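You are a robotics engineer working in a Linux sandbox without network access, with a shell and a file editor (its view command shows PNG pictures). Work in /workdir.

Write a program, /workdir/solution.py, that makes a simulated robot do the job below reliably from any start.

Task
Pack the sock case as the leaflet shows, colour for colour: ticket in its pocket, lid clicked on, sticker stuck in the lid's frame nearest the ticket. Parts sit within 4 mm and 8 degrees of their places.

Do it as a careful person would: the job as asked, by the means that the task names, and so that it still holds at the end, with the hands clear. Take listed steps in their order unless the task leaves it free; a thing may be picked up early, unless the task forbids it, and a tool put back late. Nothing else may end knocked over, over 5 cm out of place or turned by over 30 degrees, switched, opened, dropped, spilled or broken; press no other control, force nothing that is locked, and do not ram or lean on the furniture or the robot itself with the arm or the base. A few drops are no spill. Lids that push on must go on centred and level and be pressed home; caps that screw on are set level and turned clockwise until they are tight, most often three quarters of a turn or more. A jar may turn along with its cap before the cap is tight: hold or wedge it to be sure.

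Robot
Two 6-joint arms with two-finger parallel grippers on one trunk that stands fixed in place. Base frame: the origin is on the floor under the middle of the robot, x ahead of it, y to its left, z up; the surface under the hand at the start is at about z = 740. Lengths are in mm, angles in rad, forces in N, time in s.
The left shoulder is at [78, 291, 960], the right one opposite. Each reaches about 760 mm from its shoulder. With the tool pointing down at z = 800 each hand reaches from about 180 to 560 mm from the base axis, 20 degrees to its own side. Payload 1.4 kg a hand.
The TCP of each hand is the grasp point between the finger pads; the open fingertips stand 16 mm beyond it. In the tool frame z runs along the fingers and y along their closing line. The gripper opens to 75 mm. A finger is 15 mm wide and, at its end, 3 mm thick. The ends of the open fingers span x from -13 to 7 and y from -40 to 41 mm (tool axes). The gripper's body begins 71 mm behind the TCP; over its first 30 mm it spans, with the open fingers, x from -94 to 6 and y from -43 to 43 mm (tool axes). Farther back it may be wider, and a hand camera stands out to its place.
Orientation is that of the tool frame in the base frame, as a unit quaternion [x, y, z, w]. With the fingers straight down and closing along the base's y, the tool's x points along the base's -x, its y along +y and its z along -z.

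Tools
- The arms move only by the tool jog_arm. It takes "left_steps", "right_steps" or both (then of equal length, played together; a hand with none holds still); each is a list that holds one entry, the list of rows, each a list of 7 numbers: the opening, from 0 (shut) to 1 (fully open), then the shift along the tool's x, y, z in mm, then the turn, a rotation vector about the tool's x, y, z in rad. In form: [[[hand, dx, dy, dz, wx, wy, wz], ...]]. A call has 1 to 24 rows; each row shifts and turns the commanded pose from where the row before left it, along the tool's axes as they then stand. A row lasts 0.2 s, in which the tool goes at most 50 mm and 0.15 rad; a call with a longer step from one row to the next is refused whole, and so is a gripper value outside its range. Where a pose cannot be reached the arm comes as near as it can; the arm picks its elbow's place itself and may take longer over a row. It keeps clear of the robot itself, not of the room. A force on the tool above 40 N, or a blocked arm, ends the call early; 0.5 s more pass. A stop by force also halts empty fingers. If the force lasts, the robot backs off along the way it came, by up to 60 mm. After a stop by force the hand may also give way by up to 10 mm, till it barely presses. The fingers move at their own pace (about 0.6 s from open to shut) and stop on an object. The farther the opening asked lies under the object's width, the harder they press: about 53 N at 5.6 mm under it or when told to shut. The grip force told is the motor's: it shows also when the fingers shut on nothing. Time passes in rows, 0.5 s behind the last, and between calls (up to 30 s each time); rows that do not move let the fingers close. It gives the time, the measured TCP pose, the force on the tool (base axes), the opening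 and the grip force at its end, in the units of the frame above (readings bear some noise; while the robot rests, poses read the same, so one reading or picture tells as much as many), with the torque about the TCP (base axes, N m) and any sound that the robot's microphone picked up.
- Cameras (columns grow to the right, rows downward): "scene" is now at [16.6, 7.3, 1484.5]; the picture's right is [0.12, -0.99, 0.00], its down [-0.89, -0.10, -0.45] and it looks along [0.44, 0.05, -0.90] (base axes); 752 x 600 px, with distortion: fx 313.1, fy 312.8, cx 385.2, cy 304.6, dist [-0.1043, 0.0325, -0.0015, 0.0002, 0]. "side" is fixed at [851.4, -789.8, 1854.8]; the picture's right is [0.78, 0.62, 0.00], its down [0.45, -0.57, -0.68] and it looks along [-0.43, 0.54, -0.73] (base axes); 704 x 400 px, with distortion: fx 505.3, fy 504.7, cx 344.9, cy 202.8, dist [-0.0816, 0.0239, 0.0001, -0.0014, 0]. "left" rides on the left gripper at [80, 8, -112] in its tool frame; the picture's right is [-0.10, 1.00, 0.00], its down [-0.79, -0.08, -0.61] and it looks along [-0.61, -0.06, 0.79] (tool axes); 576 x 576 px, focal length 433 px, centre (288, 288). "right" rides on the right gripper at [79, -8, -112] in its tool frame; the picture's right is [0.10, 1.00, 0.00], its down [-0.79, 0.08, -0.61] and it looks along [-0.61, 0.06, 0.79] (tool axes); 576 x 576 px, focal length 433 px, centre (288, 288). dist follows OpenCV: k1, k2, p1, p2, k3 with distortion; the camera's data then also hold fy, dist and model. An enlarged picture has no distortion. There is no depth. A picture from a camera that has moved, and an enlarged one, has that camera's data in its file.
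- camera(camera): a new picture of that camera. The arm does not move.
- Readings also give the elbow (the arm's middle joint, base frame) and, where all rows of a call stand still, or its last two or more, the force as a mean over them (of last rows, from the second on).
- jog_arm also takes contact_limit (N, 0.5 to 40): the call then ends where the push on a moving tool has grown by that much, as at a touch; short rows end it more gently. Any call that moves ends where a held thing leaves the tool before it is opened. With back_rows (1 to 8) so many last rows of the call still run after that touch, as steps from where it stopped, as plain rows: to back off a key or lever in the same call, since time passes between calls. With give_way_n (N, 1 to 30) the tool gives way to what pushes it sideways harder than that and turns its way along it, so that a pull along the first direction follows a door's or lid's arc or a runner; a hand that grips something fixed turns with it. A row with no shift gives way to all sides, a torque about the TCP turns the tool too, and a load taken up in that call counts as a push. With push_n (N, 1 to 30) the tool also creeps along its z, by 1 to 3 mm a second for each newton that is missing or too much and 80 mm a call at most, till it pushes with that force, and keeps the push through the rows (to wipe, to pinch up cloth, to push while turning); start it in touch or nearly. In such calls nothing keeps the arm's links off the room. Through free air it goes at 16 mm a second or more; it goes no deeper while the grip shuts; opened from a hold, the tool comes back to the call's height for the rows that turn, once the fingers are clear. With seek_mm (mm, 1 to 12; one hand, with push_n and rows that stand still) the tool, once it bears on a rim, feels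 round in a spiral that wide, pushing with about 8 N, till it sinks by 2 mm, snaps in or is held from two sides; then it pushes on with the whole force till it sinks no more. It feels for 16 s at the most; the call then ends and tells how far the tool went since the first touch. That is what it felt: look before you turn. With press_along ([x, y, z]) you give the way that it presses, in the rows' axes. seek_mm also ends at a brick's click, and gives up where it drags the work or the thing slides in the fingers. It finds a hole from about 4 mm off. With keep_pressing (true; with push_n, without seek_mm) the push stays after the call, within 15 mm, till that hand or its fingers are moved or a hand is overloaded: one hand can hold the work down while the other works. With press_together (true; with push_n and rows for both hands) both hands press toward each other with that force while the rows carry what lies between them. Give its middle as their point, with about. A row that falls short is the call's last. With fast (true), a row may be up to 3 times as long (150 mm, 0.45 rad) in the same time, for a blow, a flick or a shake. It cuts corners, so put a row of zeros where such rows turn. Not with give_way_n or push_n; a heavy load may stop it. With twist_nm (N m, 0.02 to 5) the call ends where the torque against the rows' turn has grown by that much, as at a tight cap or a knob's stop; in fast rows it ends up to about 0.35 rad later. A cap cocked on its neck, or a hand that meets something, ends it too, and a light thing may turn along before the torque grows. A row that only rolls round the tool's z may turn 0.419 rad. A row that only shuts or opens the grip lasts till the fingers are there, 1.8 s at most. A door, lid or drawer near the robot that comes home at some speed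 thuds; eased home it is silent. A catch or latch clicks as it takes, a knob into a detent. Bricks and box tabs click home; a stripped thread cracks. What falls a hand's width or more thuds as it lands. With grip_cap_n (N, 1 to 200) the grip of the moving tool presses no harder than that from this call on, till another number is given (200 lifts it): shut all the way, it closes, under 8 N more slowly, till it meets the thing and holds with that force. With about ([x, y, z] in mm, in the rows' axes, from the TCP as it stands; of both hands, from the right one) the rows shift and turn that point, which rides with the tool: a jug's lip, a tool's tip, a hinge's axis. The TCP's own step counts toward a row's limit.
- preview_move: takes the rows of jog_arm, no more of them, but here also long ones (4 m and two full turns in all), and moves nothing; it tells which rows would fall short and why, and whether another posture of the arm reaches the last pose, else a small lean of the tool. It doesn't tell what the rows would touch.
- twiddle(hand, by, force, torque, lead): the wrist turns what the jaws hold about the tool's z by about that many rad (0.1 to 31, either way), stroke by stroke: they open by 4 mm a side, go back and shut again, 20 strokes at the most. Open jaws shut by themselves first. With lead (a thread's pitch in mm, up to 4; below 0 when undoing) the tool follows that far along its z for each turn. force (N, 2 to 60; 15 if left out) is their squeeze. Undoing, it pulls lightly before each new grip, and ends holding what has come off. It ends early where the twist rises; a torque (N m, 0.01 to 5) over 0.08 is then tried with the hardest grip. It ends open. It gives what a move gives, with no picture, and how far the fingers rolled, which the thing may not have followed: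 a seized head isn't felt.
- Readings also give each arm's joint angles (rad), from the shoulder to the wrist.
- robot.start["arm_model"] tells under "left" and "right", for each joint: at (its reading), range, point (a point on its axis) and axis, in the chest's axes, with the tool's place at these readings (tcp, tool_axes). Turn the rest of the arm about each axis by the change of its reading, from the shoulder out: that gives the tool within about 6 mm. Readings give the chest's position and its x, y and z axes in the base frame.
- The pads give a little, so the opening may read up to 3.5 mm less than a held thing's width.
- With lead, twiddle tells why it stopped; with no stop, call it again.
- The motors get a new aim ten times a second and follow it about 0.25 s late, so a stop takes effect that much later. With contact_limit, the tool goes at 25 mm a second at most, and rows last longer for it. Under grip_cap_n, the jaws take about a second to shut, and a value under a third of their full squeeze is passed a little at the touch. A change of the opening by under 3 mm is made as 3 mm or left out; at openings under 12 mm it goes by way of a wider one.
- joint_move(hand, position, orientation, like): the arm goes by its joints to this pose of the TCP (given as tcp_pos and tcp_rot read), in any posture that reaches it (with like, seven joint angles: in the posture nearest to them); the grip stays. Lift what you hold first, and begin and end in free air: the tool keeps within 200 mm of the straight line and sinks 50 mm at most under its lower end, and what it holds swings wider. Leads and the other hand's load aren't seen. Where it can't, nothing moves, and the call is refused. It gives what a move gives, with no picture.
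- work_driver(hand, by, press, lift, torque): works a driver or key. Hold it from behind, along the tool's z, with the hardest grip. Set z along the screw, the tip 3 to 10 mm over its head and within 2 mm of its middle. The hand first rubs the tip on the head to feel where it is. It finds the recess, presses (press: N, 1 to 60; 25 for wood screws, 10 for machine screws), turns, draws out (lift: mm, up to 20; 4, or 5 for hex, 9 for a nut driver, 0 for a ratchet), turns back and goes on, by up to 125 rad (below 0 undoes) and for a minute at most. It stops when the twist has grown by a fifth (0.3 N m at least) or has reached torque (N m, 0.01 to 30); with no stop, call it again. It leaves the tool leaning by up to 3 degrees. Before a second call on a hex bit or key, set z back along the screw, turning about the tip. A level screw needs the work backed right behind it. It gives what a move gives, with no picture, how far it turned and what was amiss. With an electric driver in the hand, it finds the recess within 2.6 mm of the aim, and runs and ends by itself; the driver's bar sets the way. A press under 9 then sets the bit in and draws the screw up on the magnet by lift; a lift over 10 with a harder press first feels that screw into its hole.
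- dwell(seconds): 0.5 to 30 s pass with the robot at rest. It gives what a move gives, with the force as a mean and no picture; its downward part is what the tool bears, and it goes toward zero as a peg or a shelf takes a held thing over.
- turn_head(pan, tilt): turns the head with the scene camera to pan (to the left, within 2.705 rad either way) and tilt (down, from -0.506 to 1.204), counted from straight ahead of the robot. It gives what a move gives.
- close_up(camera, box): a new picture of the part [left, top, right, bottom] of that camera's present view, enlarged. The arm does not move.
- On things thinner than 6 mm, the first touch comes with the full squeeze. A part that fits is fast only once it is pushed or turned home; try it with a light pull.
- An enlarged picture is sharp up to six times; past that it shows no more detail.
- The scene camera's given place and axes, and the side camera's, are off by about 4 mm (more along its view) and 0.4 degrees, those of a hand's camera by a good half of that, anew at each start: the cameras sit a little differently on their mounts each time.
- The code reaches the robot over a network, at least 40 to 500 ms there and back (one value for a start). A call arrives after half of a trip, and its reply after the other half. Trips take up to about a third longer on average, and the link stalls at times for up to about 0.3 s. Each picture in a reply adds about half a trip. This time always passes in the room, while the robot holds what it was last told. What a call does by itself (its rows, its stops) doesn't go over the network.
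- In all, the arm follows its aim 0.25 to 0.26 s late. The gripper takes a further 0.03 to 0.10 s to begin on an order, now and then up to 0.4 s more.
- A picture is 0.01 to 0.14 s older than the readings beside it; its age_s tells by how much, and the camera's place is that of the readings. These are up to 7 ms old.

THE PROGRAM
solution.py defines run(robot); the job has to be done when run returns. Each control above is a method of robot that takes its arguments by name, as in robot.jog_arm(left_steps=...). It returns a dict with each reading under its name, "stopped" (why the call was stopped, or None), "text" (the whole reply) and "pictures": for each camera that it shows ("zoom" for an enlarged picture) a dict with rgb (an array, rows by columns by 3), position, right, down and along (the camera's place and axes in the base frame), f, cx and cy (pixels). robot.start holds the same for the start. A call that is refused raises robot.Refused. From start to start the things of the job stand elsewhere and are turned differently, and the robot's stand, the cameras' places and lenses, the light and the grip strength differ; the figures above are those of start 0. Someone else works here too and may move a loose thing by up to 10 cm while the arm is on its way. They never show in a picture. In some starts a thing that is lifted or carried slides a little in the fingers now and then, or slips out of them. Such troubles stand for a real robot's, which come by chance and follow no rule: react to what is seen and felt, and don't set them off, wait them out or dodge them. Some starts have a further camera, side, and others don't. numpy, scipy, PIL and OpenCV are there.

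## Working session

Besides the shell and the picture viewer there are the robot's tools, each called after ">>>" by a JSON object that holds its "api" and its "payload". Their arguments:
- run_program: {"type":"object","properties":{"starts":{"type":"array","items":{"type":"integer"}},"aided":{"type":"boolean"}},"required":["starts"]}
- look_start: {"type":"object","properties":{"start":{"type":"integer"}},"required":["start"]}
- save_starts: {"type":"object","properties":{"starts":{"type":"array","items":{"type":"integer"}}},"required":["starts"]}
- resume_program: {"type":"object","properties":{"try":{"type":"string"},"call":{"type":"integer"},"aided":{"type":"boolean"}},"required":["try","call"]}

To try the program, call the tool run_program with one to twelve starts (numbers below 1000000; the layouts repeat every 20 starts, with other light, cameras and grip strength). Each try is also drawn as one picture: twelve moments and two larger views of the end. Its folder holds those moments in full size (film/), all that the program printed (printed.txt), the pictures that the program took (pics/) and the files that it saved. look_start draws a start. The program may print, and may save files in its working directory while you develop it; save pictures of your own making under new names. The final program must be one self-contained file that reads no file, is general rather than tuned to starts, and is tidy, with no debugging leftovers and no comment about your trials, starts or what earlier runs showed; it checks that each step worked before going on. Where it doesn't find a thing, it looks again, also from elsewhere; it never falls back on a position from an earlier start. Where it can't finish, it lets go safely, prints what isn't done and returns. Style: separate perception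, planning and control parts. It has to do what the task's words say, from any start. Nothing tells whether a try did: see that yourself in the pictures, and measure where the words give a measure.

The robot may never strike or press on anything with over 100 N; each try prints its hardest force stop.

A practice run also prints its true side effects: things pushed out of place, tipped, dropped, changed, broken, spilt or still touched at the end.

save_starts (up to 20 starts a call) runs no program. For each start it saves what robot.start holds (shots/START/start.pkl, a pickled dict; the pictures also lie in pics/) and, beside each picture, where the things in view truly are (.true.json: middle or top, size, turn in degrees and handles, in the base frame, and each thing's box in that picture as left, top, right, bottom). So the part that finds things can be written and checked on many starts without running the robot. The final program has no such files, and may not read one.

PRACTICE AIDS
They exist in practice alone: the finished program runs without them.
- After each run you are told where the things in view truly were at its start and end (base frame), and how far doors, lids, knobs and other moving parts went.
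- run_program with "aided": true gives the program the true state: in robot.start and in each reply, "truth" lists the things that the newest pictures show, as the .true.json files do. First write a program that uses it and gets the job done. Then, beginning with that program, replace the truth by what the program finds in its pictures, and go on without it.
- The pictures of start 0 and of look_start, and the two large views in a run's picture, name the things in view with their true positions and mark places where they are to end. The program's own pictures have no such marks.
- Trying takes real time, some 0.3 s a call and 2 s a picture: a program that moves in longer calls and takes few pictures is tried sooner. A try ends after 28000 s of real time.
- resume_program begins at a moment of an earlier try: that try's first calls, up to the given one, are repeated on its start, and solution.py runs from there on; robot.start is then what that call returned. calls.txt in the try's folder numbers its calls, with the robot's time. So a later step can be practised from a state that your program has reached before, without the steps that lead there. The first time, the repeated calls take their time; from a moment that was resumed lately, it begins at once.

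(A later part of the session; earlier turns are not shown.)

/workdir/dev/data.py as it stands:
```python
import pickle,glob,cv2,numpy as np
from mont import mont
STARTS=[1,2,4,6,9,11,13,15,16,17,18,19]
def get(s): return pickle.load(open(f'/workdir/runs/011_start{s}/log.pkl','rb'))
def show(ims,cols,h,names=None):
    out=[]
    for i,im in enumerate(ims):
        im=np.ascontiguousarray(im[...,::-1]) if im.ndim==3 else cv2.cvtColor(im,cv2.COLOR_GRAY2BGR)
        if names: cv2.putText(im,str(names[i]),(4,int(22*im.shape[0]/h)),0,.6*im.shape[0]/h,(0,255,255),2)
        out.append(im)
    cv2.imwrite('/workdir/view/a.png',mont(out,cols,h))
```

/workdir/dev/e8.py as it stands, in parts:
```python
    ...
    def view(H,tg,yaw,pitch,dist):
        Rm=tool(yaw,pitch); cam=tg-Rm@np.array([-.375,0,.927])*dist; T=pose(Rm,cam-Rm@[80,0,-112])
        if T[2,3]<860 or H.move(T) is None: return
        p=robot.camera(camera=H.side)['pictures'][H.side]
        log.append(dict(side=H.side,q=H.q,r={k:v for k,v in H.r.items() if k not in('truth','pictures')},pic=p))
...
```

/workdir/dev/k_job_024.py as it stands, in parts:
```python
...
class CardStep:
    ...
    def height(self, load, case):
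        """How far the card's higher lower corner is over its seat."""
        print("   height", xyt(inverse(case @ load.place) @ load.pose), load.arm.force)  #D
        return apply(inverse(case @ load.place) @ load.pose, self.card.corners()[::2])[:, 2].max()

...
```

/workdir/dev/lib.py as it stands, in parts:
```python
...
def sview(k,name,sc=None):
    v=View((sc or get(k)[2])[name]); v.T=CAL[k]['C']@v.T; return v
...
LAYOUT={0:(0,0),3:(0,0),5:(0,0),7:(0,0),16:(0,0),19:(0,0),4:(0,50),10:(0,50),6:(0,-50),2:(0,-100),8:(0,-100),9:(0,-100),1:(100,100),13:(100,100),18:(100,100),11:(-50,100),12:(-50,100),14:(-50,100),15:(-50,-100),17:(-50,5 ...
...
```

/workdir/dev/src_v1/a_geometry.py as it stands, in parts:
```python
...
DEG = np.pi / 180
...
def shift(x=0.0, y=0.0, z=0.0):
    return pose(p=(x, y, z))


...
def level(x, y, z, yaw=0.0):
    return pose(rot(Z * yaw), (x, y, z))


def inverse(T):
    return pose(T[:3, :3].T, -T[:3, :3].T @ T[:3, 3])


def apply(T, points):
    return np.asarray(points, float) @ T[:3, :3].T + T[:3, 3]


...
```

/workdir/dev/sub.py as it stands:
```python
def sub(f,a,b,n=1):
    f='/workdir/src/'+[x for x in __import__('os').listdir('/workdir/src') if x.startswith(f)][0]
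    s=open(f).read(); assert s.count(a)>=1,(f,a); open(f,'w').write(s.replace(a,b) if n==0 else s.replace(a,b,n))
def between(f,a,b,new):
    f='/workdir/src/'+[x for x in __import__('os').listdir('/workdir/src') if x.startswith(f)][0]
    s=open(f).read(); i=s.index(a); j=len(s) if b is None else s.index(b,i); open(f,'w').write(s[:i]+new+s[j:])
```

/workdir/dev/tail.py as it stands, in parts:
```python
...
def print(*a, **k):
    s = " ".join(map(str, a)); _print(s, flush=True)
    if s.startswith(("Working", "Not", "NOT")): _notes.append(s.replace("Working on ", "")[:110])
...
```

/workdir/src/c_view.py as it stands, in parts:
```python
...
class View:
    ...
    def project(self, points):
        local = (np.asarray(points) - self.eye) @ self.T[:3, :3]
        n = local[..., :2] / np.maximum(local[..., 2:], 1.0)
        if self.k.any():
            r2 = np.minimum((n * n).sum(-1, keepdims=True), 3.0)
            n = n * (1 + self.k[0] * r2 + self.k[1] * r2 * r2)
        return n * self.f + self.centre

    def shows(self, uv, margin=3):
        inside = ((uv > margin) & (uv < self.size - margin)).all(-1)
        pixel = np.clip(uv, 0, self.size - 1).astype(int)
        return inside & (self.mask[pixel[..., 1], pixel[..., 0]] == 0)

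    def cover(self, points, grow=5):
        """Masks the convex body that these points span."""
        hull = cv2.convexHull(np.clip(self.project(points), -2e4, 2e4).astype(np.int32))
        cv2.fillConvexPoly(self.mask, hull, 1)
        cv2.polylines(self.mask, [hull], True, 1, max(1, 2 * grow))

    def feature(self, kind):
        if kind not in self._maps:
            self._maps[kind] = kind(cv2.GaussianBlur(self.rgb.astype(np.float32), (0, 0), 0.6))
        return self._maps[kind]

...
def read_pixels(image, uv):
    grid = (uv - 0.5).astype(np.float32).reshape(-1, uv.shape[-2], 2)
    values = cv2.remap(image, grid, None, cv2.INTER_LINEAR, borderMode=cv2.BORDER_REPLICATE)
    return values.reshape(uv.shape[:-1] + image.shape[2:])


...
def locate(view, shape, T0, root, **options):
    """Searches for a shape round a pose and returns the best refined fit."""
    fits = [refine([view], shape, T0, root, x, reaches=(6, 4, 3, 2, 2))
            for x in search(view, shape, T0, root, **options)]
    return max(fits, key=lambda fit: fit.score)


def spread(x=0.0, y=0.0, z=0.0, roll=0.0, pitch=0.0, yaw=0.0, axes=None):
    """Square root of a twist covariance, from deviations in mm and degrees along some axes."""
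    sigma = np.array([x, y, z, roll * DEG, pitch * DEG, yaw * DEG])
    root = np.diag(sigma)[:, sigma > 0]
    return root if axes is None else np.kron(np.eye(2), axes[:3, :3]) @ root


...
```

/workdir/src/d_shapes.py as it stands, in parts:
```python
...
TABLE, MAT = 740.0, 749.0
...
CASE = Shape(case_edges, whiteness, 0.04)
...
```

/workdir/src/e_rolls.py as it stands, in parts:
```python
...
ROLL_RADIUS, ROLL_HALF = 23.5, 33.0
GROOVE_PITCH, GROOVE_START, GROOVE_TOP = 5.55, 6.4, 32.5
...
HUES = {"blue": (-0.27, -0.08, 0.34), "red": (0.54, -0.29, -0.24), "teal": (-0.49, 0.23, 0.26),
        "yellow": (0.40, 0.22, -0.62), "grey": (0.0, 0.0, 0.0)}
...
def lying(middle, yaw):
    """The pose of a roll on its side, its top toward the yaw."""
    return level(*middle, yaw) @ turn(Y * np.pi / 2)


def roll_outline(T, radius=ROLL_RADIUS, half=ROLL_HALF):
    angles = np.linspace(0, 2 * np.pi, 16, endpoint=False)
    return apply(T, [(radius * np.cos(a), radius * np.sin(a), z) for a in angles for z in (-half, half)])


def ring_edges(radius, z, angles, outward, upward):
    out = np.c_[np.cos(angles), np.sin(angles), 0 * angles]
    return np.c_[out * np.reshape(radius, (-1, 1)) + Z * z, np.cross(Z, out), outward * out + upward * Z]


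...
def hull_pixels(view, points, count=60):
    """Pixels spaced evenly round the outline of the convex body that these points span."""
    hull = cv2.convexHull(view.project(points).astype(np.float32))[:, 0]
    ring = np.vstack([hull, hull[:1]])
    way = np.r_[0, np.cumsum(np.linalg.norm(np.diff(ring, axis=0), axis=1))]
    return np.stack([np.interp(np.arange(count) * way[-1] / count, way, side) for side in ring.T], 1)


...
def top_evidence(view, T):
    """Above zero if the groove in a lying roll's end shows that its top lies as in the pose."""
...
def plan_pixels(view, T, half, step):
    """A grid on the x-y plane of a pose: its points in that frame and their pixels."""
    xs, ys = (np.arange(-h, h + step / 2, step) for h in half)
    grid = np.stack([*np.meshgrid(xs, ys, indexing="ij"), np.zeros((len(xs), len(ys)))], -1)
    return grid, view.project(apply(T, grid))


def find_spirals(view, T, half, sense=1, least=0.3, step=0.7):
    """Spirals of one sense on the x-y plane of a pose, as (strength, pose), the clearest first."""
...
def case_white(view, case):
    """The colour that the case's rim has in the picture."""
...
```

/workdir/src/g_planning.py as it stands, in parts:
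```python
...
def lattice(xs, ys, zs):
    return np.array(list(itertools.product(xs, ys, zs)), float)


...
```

View /workdir/view/a.png

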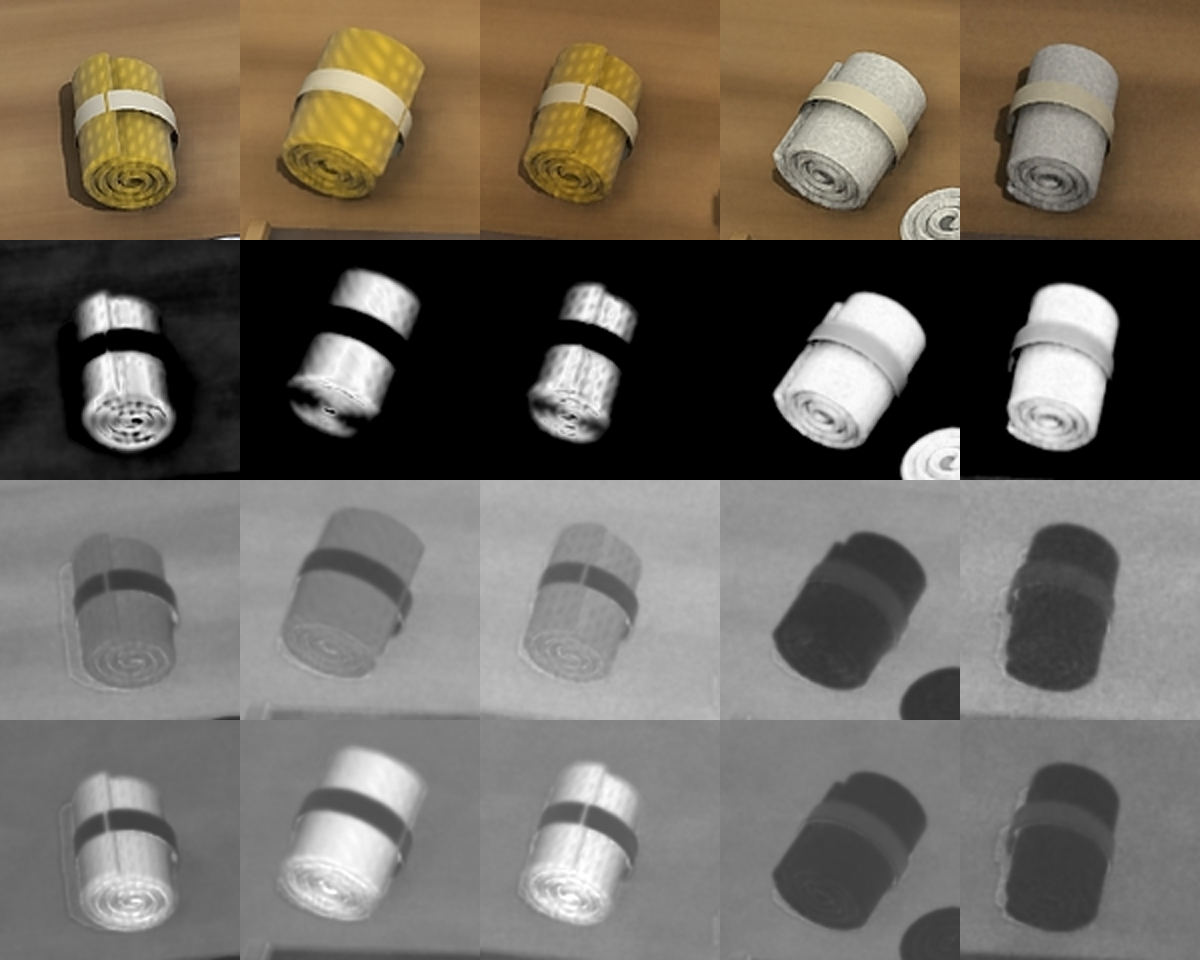

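```bash
cd /workdir/dev; cat > /tmp/e.py <<'E'
import sys; sys.path.insert(0,'/workdir/dev')
from sub import *
between('e_','def hull_pixels','def top_evidence','''def hull_pixels(view, points, count):
    """Pixels spaced evenly round the outline of the convex body that these points span."""
    hull = cv2.convexHull(view.project(points).astype(np.float32))[:, 0]
    ring = np.vstack([hull, hull[:1]])
    way = np.r_[0, np.cumsum(np.linalg.norm(np.diff(ring, axis=0), axis=1))]
    return np.stack([np.interp(np.arange(count) * way[-1] / count, way, side) for side in ring.T], 1)


def lying_pixels(view, T):
    """Pixels on the cloth of a lying roll, on its band, and round about it."""
    eye = apply(inverse(T), view.eye)
    near = np.arctan2(eye[1], eye[0]) + np.linspace(-1.15, 1.15, 9)
    cloth, band = (np.vstack([ring_edges(radius, z, near, 0, 0)[:, :3] for z in heights])
                   for radius, heights in ((20, (-30, -25, -19, -13, 13, 19, 25, 30)), (ROLL_RADIUS, (-4, -2, 0, 2, 4))))
    end = ring_edges(17, np.sign(eye[2]) * (ROLL_HALF - 1), np.arange(16) * np.pi / 8, 0, 0)[:, :3]
    around = [hull_pixels(view, roll_outline(T, *size), 40) for size in ((25, 36), (29, 39))]
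    return view.project(apply(T, np.vstack([cloth, end]))), view.project(apply(T, band)), np.vstack(around)


def tint(rgb):
    """Colour on a scale of ratios, on which lightness counts for little."""
    shade = np.log(rgb + 8)
    return shade - 0.85 * shade.mean(-1, keepdims=True)


def fit_lying(view, middle, yaws, reach):
    """The lying roll near a point that best parts the colours into cloth, band and ground: (fit, pose)."""
    steps = np.linspace(-reach, reach, 15)
    shifts = lattice(steps, steps, (0,))
    moved = (view.project(middle + shifts) - view.project(middle))[:, None]
    fits = np.zeros((len(yaws), len(shifts)))
    for k, yaw in enumerate(yaws):
        parts = [read_pixels(view.feature(tint), uv + moved) for uv in lying_pixels(view, lying(middle, yaw))]
        cloth, band, ground = means = [part.mean(1, keepdims=True) for part in parts]
        for other, part in ((band, parts[1]), (ground, parts[2])):
            apart = np.linalg.norm(other - cloth, axis=-1) + 0.02
            way = (other - cloth) / apart[..., None] ** 2
            low, high = (np.clip((((p - cloth) * way).sum(-1) - 0.2) / 0.6, 0, 1).mean(1) for p in (parts[0], part))
            fits[k] += (high - low) / 2
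    best = np.exp((fits - fits.max()) / 0.008)
    best /= best.sum()
    yaw = np.angle(best.sum(1) @ np.exp(2j * (yaws - yaws.mean()))) / 2 + yaws.mean()
    return fits.max(), lying(middle + best.sum(0) @ shifts, yaw)


def refine_lying(view, T, reach=10.0):
    """Fits a lying roll near a pose: (fit, pose)."""
    for reach, swing in ((reach, 20), (4, 8)):
        fit, T = fit_lying(view, T[:3, 3], np.arctan2(T[1, 2], T[0, 2]) + np.linspace(-swing, swing, 9) * DEG, reach)
    return fit, T


def find_lying(view, T, half, colour, white, ground):
    """Lying rolls of a colour round a pose, as (fit, pose), the best first; ground(point) is a height."""
    shade = np.log((cv2.GaussianBlur(view.rgb, (0, 0), 1) + 8.0) / (white + 8)).astype(np.float32)
    light = shade.mean(-1)
    hue = np.array(HUES.get(colour, HUES["grey"]), np.float32)
    cloth = np.clip(1.5 - np.linalg.norm(shade - light[..., None] - hue, axis=-1)
                    / (0.09 + 0.3 * np.linalg.norm(hue)), 0, 1)
    if colour not in HUES:
        cloth *= (light > -0.8) == (colour == "white")
    grid, uv = plan_pixels(view, T, half, 4.0)
    filled = cv2.blur(read_pixels(cloth, uv) * view.shows(uv), (11, 11))
    amount = cv2.GaussianBlur(filled - cv2.blur(filled, (31, 31)), (0, 0), 2)
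    found = []
    for i, j in np.argwhere((amount == ndimage.maximum_filter(amount, 15)) & (amount > 0.15)):
        middle = apply(T, grid[i, j])
        middle[2] = ground(middle) + ROLL_RADIUS
        fit, roll = refine_lying(view, fit_lying(view, middle, np.arange(0, 180, 12) * DEG, 24)[1], 6)
        shades = [np.median(read_pixels(shade, uv), axis=0) for uv in lying_pixels(view, roll)]
        found.append((fit, roll, shades))
    return sorted(found, key=lambda roll: -roll[0])


''')
E
python3 /tmp/e.py; cat > t23.py <<'E'
from lib import *
TRUE={9:(624,239,7),16:(618,422,-5),17:(574,357,1),18:(727,522,-7),19:(618,251,0)}
rows=[]
for k in STARTS:
    v=sview(k,'rolls'); c=sview(k,'case'); dx,dy=LAYOUT[k]
    case=locate(c,CASE,level(457+dx,-10+dy,MAT),spread(6,6,yaw=2)).T
    white=case_white(c,case)
    tops=level(*case[:2,3],MAT+ROLL_HALF+GROOVE_TOP)@shift(-50,200)
    st=[top@shift(z=-GROOVE_TOP) for _,top in find_spirals(v,tops,(330,420),least=.36)]
    for T in st: v.cover(roll_outline(T),2)
    v.cover(apply(case,lattice((-112,96),(-125,125),(0,52))))
    ground=lambda p: MAT if apply(inverse(case),p)[0]<108 else TABLE
    t=time.time()
    for colour in ('white','yellow','black','red','blue','teal'):
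        for a,T,sh in find_lying(v,case@shift(-50,200,20),(330,420),colour,white,ground):
            true=k in TRUE and np.linalg.norm(T[:2,3]-TRUE[k][:2])<25
            rows.append((a,k,colour,true,T,sh,top_evidence(v,T) if true else 0))
print(len(rows),time.time()-t)
rows.sort(key=lambda r:-r[0])
for i,(a,k,colour,true,T,sh,ev) in enumerate(rows):
    if i<16 or true: print(round(a,2),k,colour,true,(T[:2,3]-(TRUE[k][:2] if true else 0)).round(1),round(np.degrees(np.arctan2(T[1,2],T[0,2]))-(TRUE[k][2] if true else 0)),'cloth',sh[0]-sh[0].mean(),'band',sh[1]-sh[1].mean(),round(sh[1].mean(),2),round(ev,2))
E
python3 t23.py
```

```text
81 1.2077317237854004
0.91 16 yellow True [3.8 4.1] 179 cloth [ 0.4   0.22 -0.62] band [ 0.1   0.03 -0.13] -0.28 -0.08
0.91 16 yellow True [3.5 4.1] -1 cloth [ 0.4   0.22 -0.62] band [ 0.09  0.04 -0.13] -0.28 0.09
0.89 17 yellow True [-2.8  7.3] 1 cloth [ 0.38  0.19 -0.57] band [ 0.09  0.03 -0.12] -0.33 0.2
0.88 9 yellow True [-6.6 -2.3] -1 cloth [ 0.33  0.17 -0.51] band [ 0.1   0.03 -0.13] -0.17 0.27
0.88 19 white True [-4.3  7.9] -1 cloth [ 0.01 -0.   -0.01] band [ 0.06  0.02 -0.08] -0.27 0.19
0.86 18 white True [-5.4 -8. ] 180 cloth [ 0.02  0.   -0.02] band [ 0.07  0.02 -0.1 ] -0.29 -0.2
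0.68 6 white False [269.   -5.6] 90 cloth [-0.02 -0.01  0.02] band [ 0.12 -0.01 -0.11] -1.78 0
0.62 19 white False [278.8  48.8] 73 cloth [-0.02 -0.01  0.03] band [ 0.14 -0.03 -0.12] -2.1 0
0.61 4 white False [303.9  30. ] -3 cloth [ 0.19 -0.07 -0.12] band [ 0.74  0.26 -1.  ] -0.83 0
0.61 15 white False [ 224.6 -100. ] 91 cloth [-0.02 -0.01  0.03] band [ 0.11 -0.02 -0.1 ] -0.07 0
0.6 13 white False [366.5 145. ] 98 cloth [ 0.02  0.01 -0.03] band [ 0.12 -0.02 -0.1 ] -1.01 0
0.59 11 white False [260.2  86.1] -3 cloth [ 0.13 -0.02 -0.11] band [ 0.68  0.24 -0.92] -0.77 0
0.57 15 black False [ 189.4 -119.2] -4 cloth [-0.03 -0.02  0.04] band [ 0.22 -0.   -0.22] -2.11 0
0.57 15 yellow False [ 255.5 -118.2] -2 cloth [ 0.1  -0.06 -0.04] band [ 0.69  0.23 -0.92] -0.73 0
0.56 9 white False [ 721.2 -152.4] 105 cloth [ 0.02  0.02 -0.04] band [ 0.01 -0.   -0.01] 0.12 0
0.56 17 black False [188.6 201.4] 1 cloth [-0.02 -0.01  0.03] band [ 0.13 -0.01 -0.12] -1.76 0
```

```bash
cd /workdir/dev; cat prep.py; cat log.sh; cat ../src/b_kinematics.py; sed -n 150,179p ../src/d_shapes.py
```

```text
"""prep.py RUN:STEP[:only,only] ...   builds a resume solution; prints the call to resume at"""
import sys,glob,json,pickle,os,re,shutil
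cfg=[]
for spec in sys.argv[1:]:
    p=spec.split(':'); d=glob.glob('/workdir/runs/'+p[0]+('' if '_' in p[0] else '*'))[0]; i=int(p[1]); only=[int(x) for x in p[2].split(',')] if len(p)>2 else []
    t=pickle.load(open(d+'/state%02d.pkl'%i,'rb'))[-1]
    L=[l.split() for l in open(d+'/calls.txt').read().split('\n') if re.match(r'\d+ [\d.]+ s',l)]
    k=max(j for j,l in enumerate(L) if float(l[1])<=t+0.06)
    print(d,i,t,'call',L[k][0],[' '.join(l) for l in L[k:k+3]]); cfg.append([d,i,only,t])
json.dump(cfg,open('/workdir/dev/resume.json','w'))
os.system('/workdir/dev/build.sh resume.py')
#!/bin/bash
# log.sh RUN [first step [last step]]
f=$(ls -d /workdir/runs/$1* | head -1); [ -d /workdir/runs/$1 ] && f=/workdir/runs/$1
awk -v a=${2:-0} -v b=${3:-99} '/^== /{n=$2} n>=a && n<=b' $f/printed.txt | grep -v "^        " | sed 's/  */ /g; s/np.float64//g; s/array//g; s/\[ /[/g; s/ \]/]/g' | cut -c1-170
class Kinematics:
    """Closed-form model of an arm, in the right arm's sense of joint angles; it takes arrays too."""

    SHOULDER, UPPER, WRIST = 20.0, 264.2, 74.1
    FOREARM = np.array([-60.2, 0.0, 244.9])
    HAND = np.array([44.1, 0.0, 166.4])
    BEND = np.arctan2(-FOREARM[0], FOREARM[2])

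    def __init__(self, model):
        self.base = np.array([60.0, np.sign(model["point"][0][1]) * 300.0, 960.0])
        self.limits = np.array(model["range"])[[0, 1, 3, 4, 5, 6]] - np.c_[[0, 0, 0, 0, 1, 0]] * np.pi / 2
        if self.base[1] > 0:
            self.limits[[0, 4, 5]] = -self.limits[[0, 4, 5], ::-1]
        self.limits[2, 0] = self.BEND + 0.27

    def links(self, q):
        offsets = (self.base, X * self.SHOULDER, Z * self.UPPER, self.FOREARM, Z * self.WRIST, 0 * Z)
        planes = ((0, 1), (2, 0), (2, 0), (2, 0), (1, 2), (0, 1))
        T, frames = np.eye(4), []
        for offset, (i, j), angle in zip(offsets, planes, np.moveaxis(q, -1, 0)):
            step = np.tile(pose(p=offset), angle.shape + (1, 1))
            step[..., i, i] = step[..., j, j] = np.cos(angle)
            step[..., j, i], step[..., i, j] = np.sin(angle), -np.sin(angle)
            T = T @ step
            frames.append(T)
        return frames

    def forward(self, q):
        return self.links(q)[-1] @ pose(p=self.HAND)

    def jacobian(self, q, point=(0, 0, 0)):
        """Twist of the tool, about a point of the tool, for each joint."""
        frames = self.links(q)
        at = frames[-1] @ np.r_[self.HAND + point, 1]
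        axes = np.stack([T[..., :3, k] for T, k in zip(frames, (2, 1, 1, 1, 0, 2))], -1)
        levers = np.stack([at[..., :3] - T[..., :3, 3] for T in frames], -1)
        return np.concatenate([np.cross(axes, levers, axis=-2), axes], -2)

    def solve(self, T):
        """Joint angles for a pose; out of reach the elbow lies straight."""
        R = T[..., :3, :3]
        wrist = T[..., :3, 3] - R @ self.HAND - self.base
        swing = np.arctan2(wrist[..., 1], wrist[..., 0])
        c, s = np.cos(swing)[..., None], np.sin(swing)[..., None]
        outward, sideways = c * R[..., 0, :] + s * R[..., 1, :], c * R[..., 1, :] - s * R[..., 0, :]
        lean = np.arctan2(outward[..., 2], R[..., 2, 2]) % (2 * np.pi)
        r = np.hypot(wrist[..., 0], wrist[..., 1]) - self.SHOULDER - self.WRIST * np.sin(lean)
        h = wrist[..., 2] - self.WRIST * np.cos(lean)
        a, b = self.UPPER, np.linalg.norm(self.FOREARM)
        fold = np.arccos(np.clip((r * r + h * h - a * a - b * b) / (2 * a * b), -1, 1))
        shoulder = np.arctan2(r, h) - np.arctan2(b * np.sin(fold), a + b * np.cos(fold))
        elbow = fold + self.BEND
        return np.stack([swing, shoulder, elbow, lean - shoulder - elbow,
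                         np.arcsin(np.clip(-sideways[..., 2], -1, 1)),
                         np.arctan2(sideways[..., 0], sideways[..., 1])], -1)

    def readings(self, q):
        """Joint angles as the robot gives them."""
        q = q * ((-1, 1, 1, 1, -1, -1) if self.base[1] > 0 else 1)
        return [*q[:2].tolist(), 0.0, *(q[2:] + (0, 0, np.pi / 2, 0)).tolist()]

    def spare_reach(self, q):
        """How much farther the wrist can go from the shoulder."""
        length = self.UPPER + np.linalg.norm(self.FOREARM)
        return length * (np.cos((self.limits[2, 0] - self.BEND) / 2) - np.cos((q[..., 2] - self.BEND) / 2))

    def room(self, q):
        """The least distance of any joint from its limits."""
        return np.minimum(q - self.limits[:, 0], self.limits[:, 1] - q).min(-1)


BLOCK = Shape(lambda eye: box_outline(eye, (-BLOCK_HALF[0], -BLOCK_HALF[1], 0),
                                      (*BLOCK_HALF, BLOCK_TOP - 0.5), trim=4), warmth, 0.1)


def finger_corners(gap, sign):
    """One finger's outline in the tool frame: the pad's far side, then the back from the tip."""
    corners = np.array([(-32.3, 0, -20), (-16.4, 0, 4), (-5.4, 0, 16), (5.8, 0, 16),
                        (5.8, 2.7, 16), (5.8, 7.2, -10), (6.7, 16.3, -35)])
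    return (corners + Y * (gap / 2 + 0.75)) * [1, sign, 1]


def finger_shape(gap):
    edges = []
    for sign in (1, -1):
        corners = finger_corners(gap, sign)
        ways = (sign * Y, sign * Y, sign * Y, -Z, -sign * Y, -sign * Y)
        edges += [edge(a, b, way, 2.5, 0.8) for a, b, way in zip(corners, corners[1:], ways)]
    return Shape(lambda eye: np.vstack(edges), brightness, 0.08)


def cover_gripper(view, hand, gap):
    """Masks the fingers and the gripper's body in the picture of the hand at this pose."""
    for sign in (1, -1):
        corners = finger_corners(gap, sign)
        root = [(-70, sign * gap / 2, -70), (8, sign * (gap / 2 + 36), -70)]
        view.cover(apply(hand, np.vstack([corners[:-1], root[0], corners[-2] - 50 * Z])), 7)
        view.cover(apply(hand, np.vstack([corners[-2:], root])), 7)
    view.cover(apply(hand, [(x, y, z) for x, z in ((14, -66), (-60, -95)) for y in (-90, 90)]))
```

```bash
cd /workdir/dev; cat resume.py; cat sub.py; sed -n '/^def top_evidence/,/^def plan_pixels/p' ../src/e_rolls.py | head -3; ls ../runs | tr '\n' ' ' | cut -c1-3000
```

```text
class Proxy:
    def __init__(s, robot, start): s._r, s.start = robot, start
    def __getattr__(s, k): return getattr(s._r, k)
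def run(robot):
    import pickle, json
    folder, first, only, _ = min(json.load(open("/workdir/dev/resume.json")), key=lambda c: abs(c[3] - robot.start.get("time_s", c[3])))
    print("resumed", folder, first, robot.start.get("time_s"))
    bench = Bench(Proxy(robot, pickle.load(open(folder + "/start.pkl", "rb"))))
    arms, state, bench.scene.correction, slots, _ = pickle.load(open(folder + "/state%02d.pkl" % first, "rb"))
    pickle.dump(bench.robot.start, open("start.pkl", "wb"))
    for arm, (a, c, t) in zip(bench.arms, arms):
        arm.__dict__.update(a); arm.calibration.__dict__.update(c); arm.trail.__dict__.update(t)
    bench.__dict__.update(state); bench.racked = [c for c in bench.racked if c.slot in slots]
    steps = leaflet_steps(bench)
    for s, (r, seen, tol) in zip(steps[6:18], state.get("rolls", [])):
        s.seen, s.tolerance = seen, tol
        if r: s.released = Load(getattr(bench, r[0]), r[1], r[2]), r[3]
    bench.packed = [s.cell for s in steps[6:18] if any(np.allclose(c, s.cell) for c in bench.packed)]
    for index, step in enumerate(steps):
        if index < first or (only and index not in only): continue
        print("==", index, step.name, max(a.time for a in bench.arms))
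        keep(bench, steps, index)
        if not perform(bench, step):
            print("NOT DONE", step.name)
            if bench.left.holds() or bench.right.holds(): return
def sub(f,a,b,n=1):
    f='/workdir/src/'+[x for x in __import__('os').listdir('/workdir/src') if x.startswith(f)][0]
    s=open(f).read(); assert s.count(a)>=1,(f,a); open(f,'w').write(s.replace(a,b) if n==0 else s.replace(a,b,n))
def between(f,a,b,new):
    f='/workdir/src/'+[x for x in __import__('os').listdir('/workdir/src') if x.startswith(f)][0]
    s=open(f).read(); i=s.index(a); j=len(s) if b is None else s.index(b,i); open(f,'w').write(s[:i]+new+s[j:])
def top_evidence(view, T):
    """Above zero if the groove in a lying roll's end shows that its top lies as in the pose."""
    facing = np.sign(apply(inverse(T), view.eye)[2])
002_start0 003_start0 004_start0 005_start0 006_start0 007_start0 008_start0 009_start0 010_start0 011_start1 011_start11 011_start13 011_start15 011_start16 011_start17 011_start18 011_start19 011_start2 011_start4 011_start6 011_start9 012_start0 013_start17 014_start17 015_start16 016_start16 017_start6 018_start16 019_start0 020_start0 021_start0 022_start0 023_start0 024_start0 024_start1 024_start11 024_start15 024_start2 024_start4 025_start11 025_start4 026_start11 027_start1 027_start11 027_start15 027_start2 027_start3 027_start5 028_start0 028_start1 028_start11 028_start15 028_start2 028_start4 029_start0 029_start1 029_start11 029_start15 029_start2 029_start4 030_start0 030_start1 030_start11 030_start15 030_start2 030_start4 
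```

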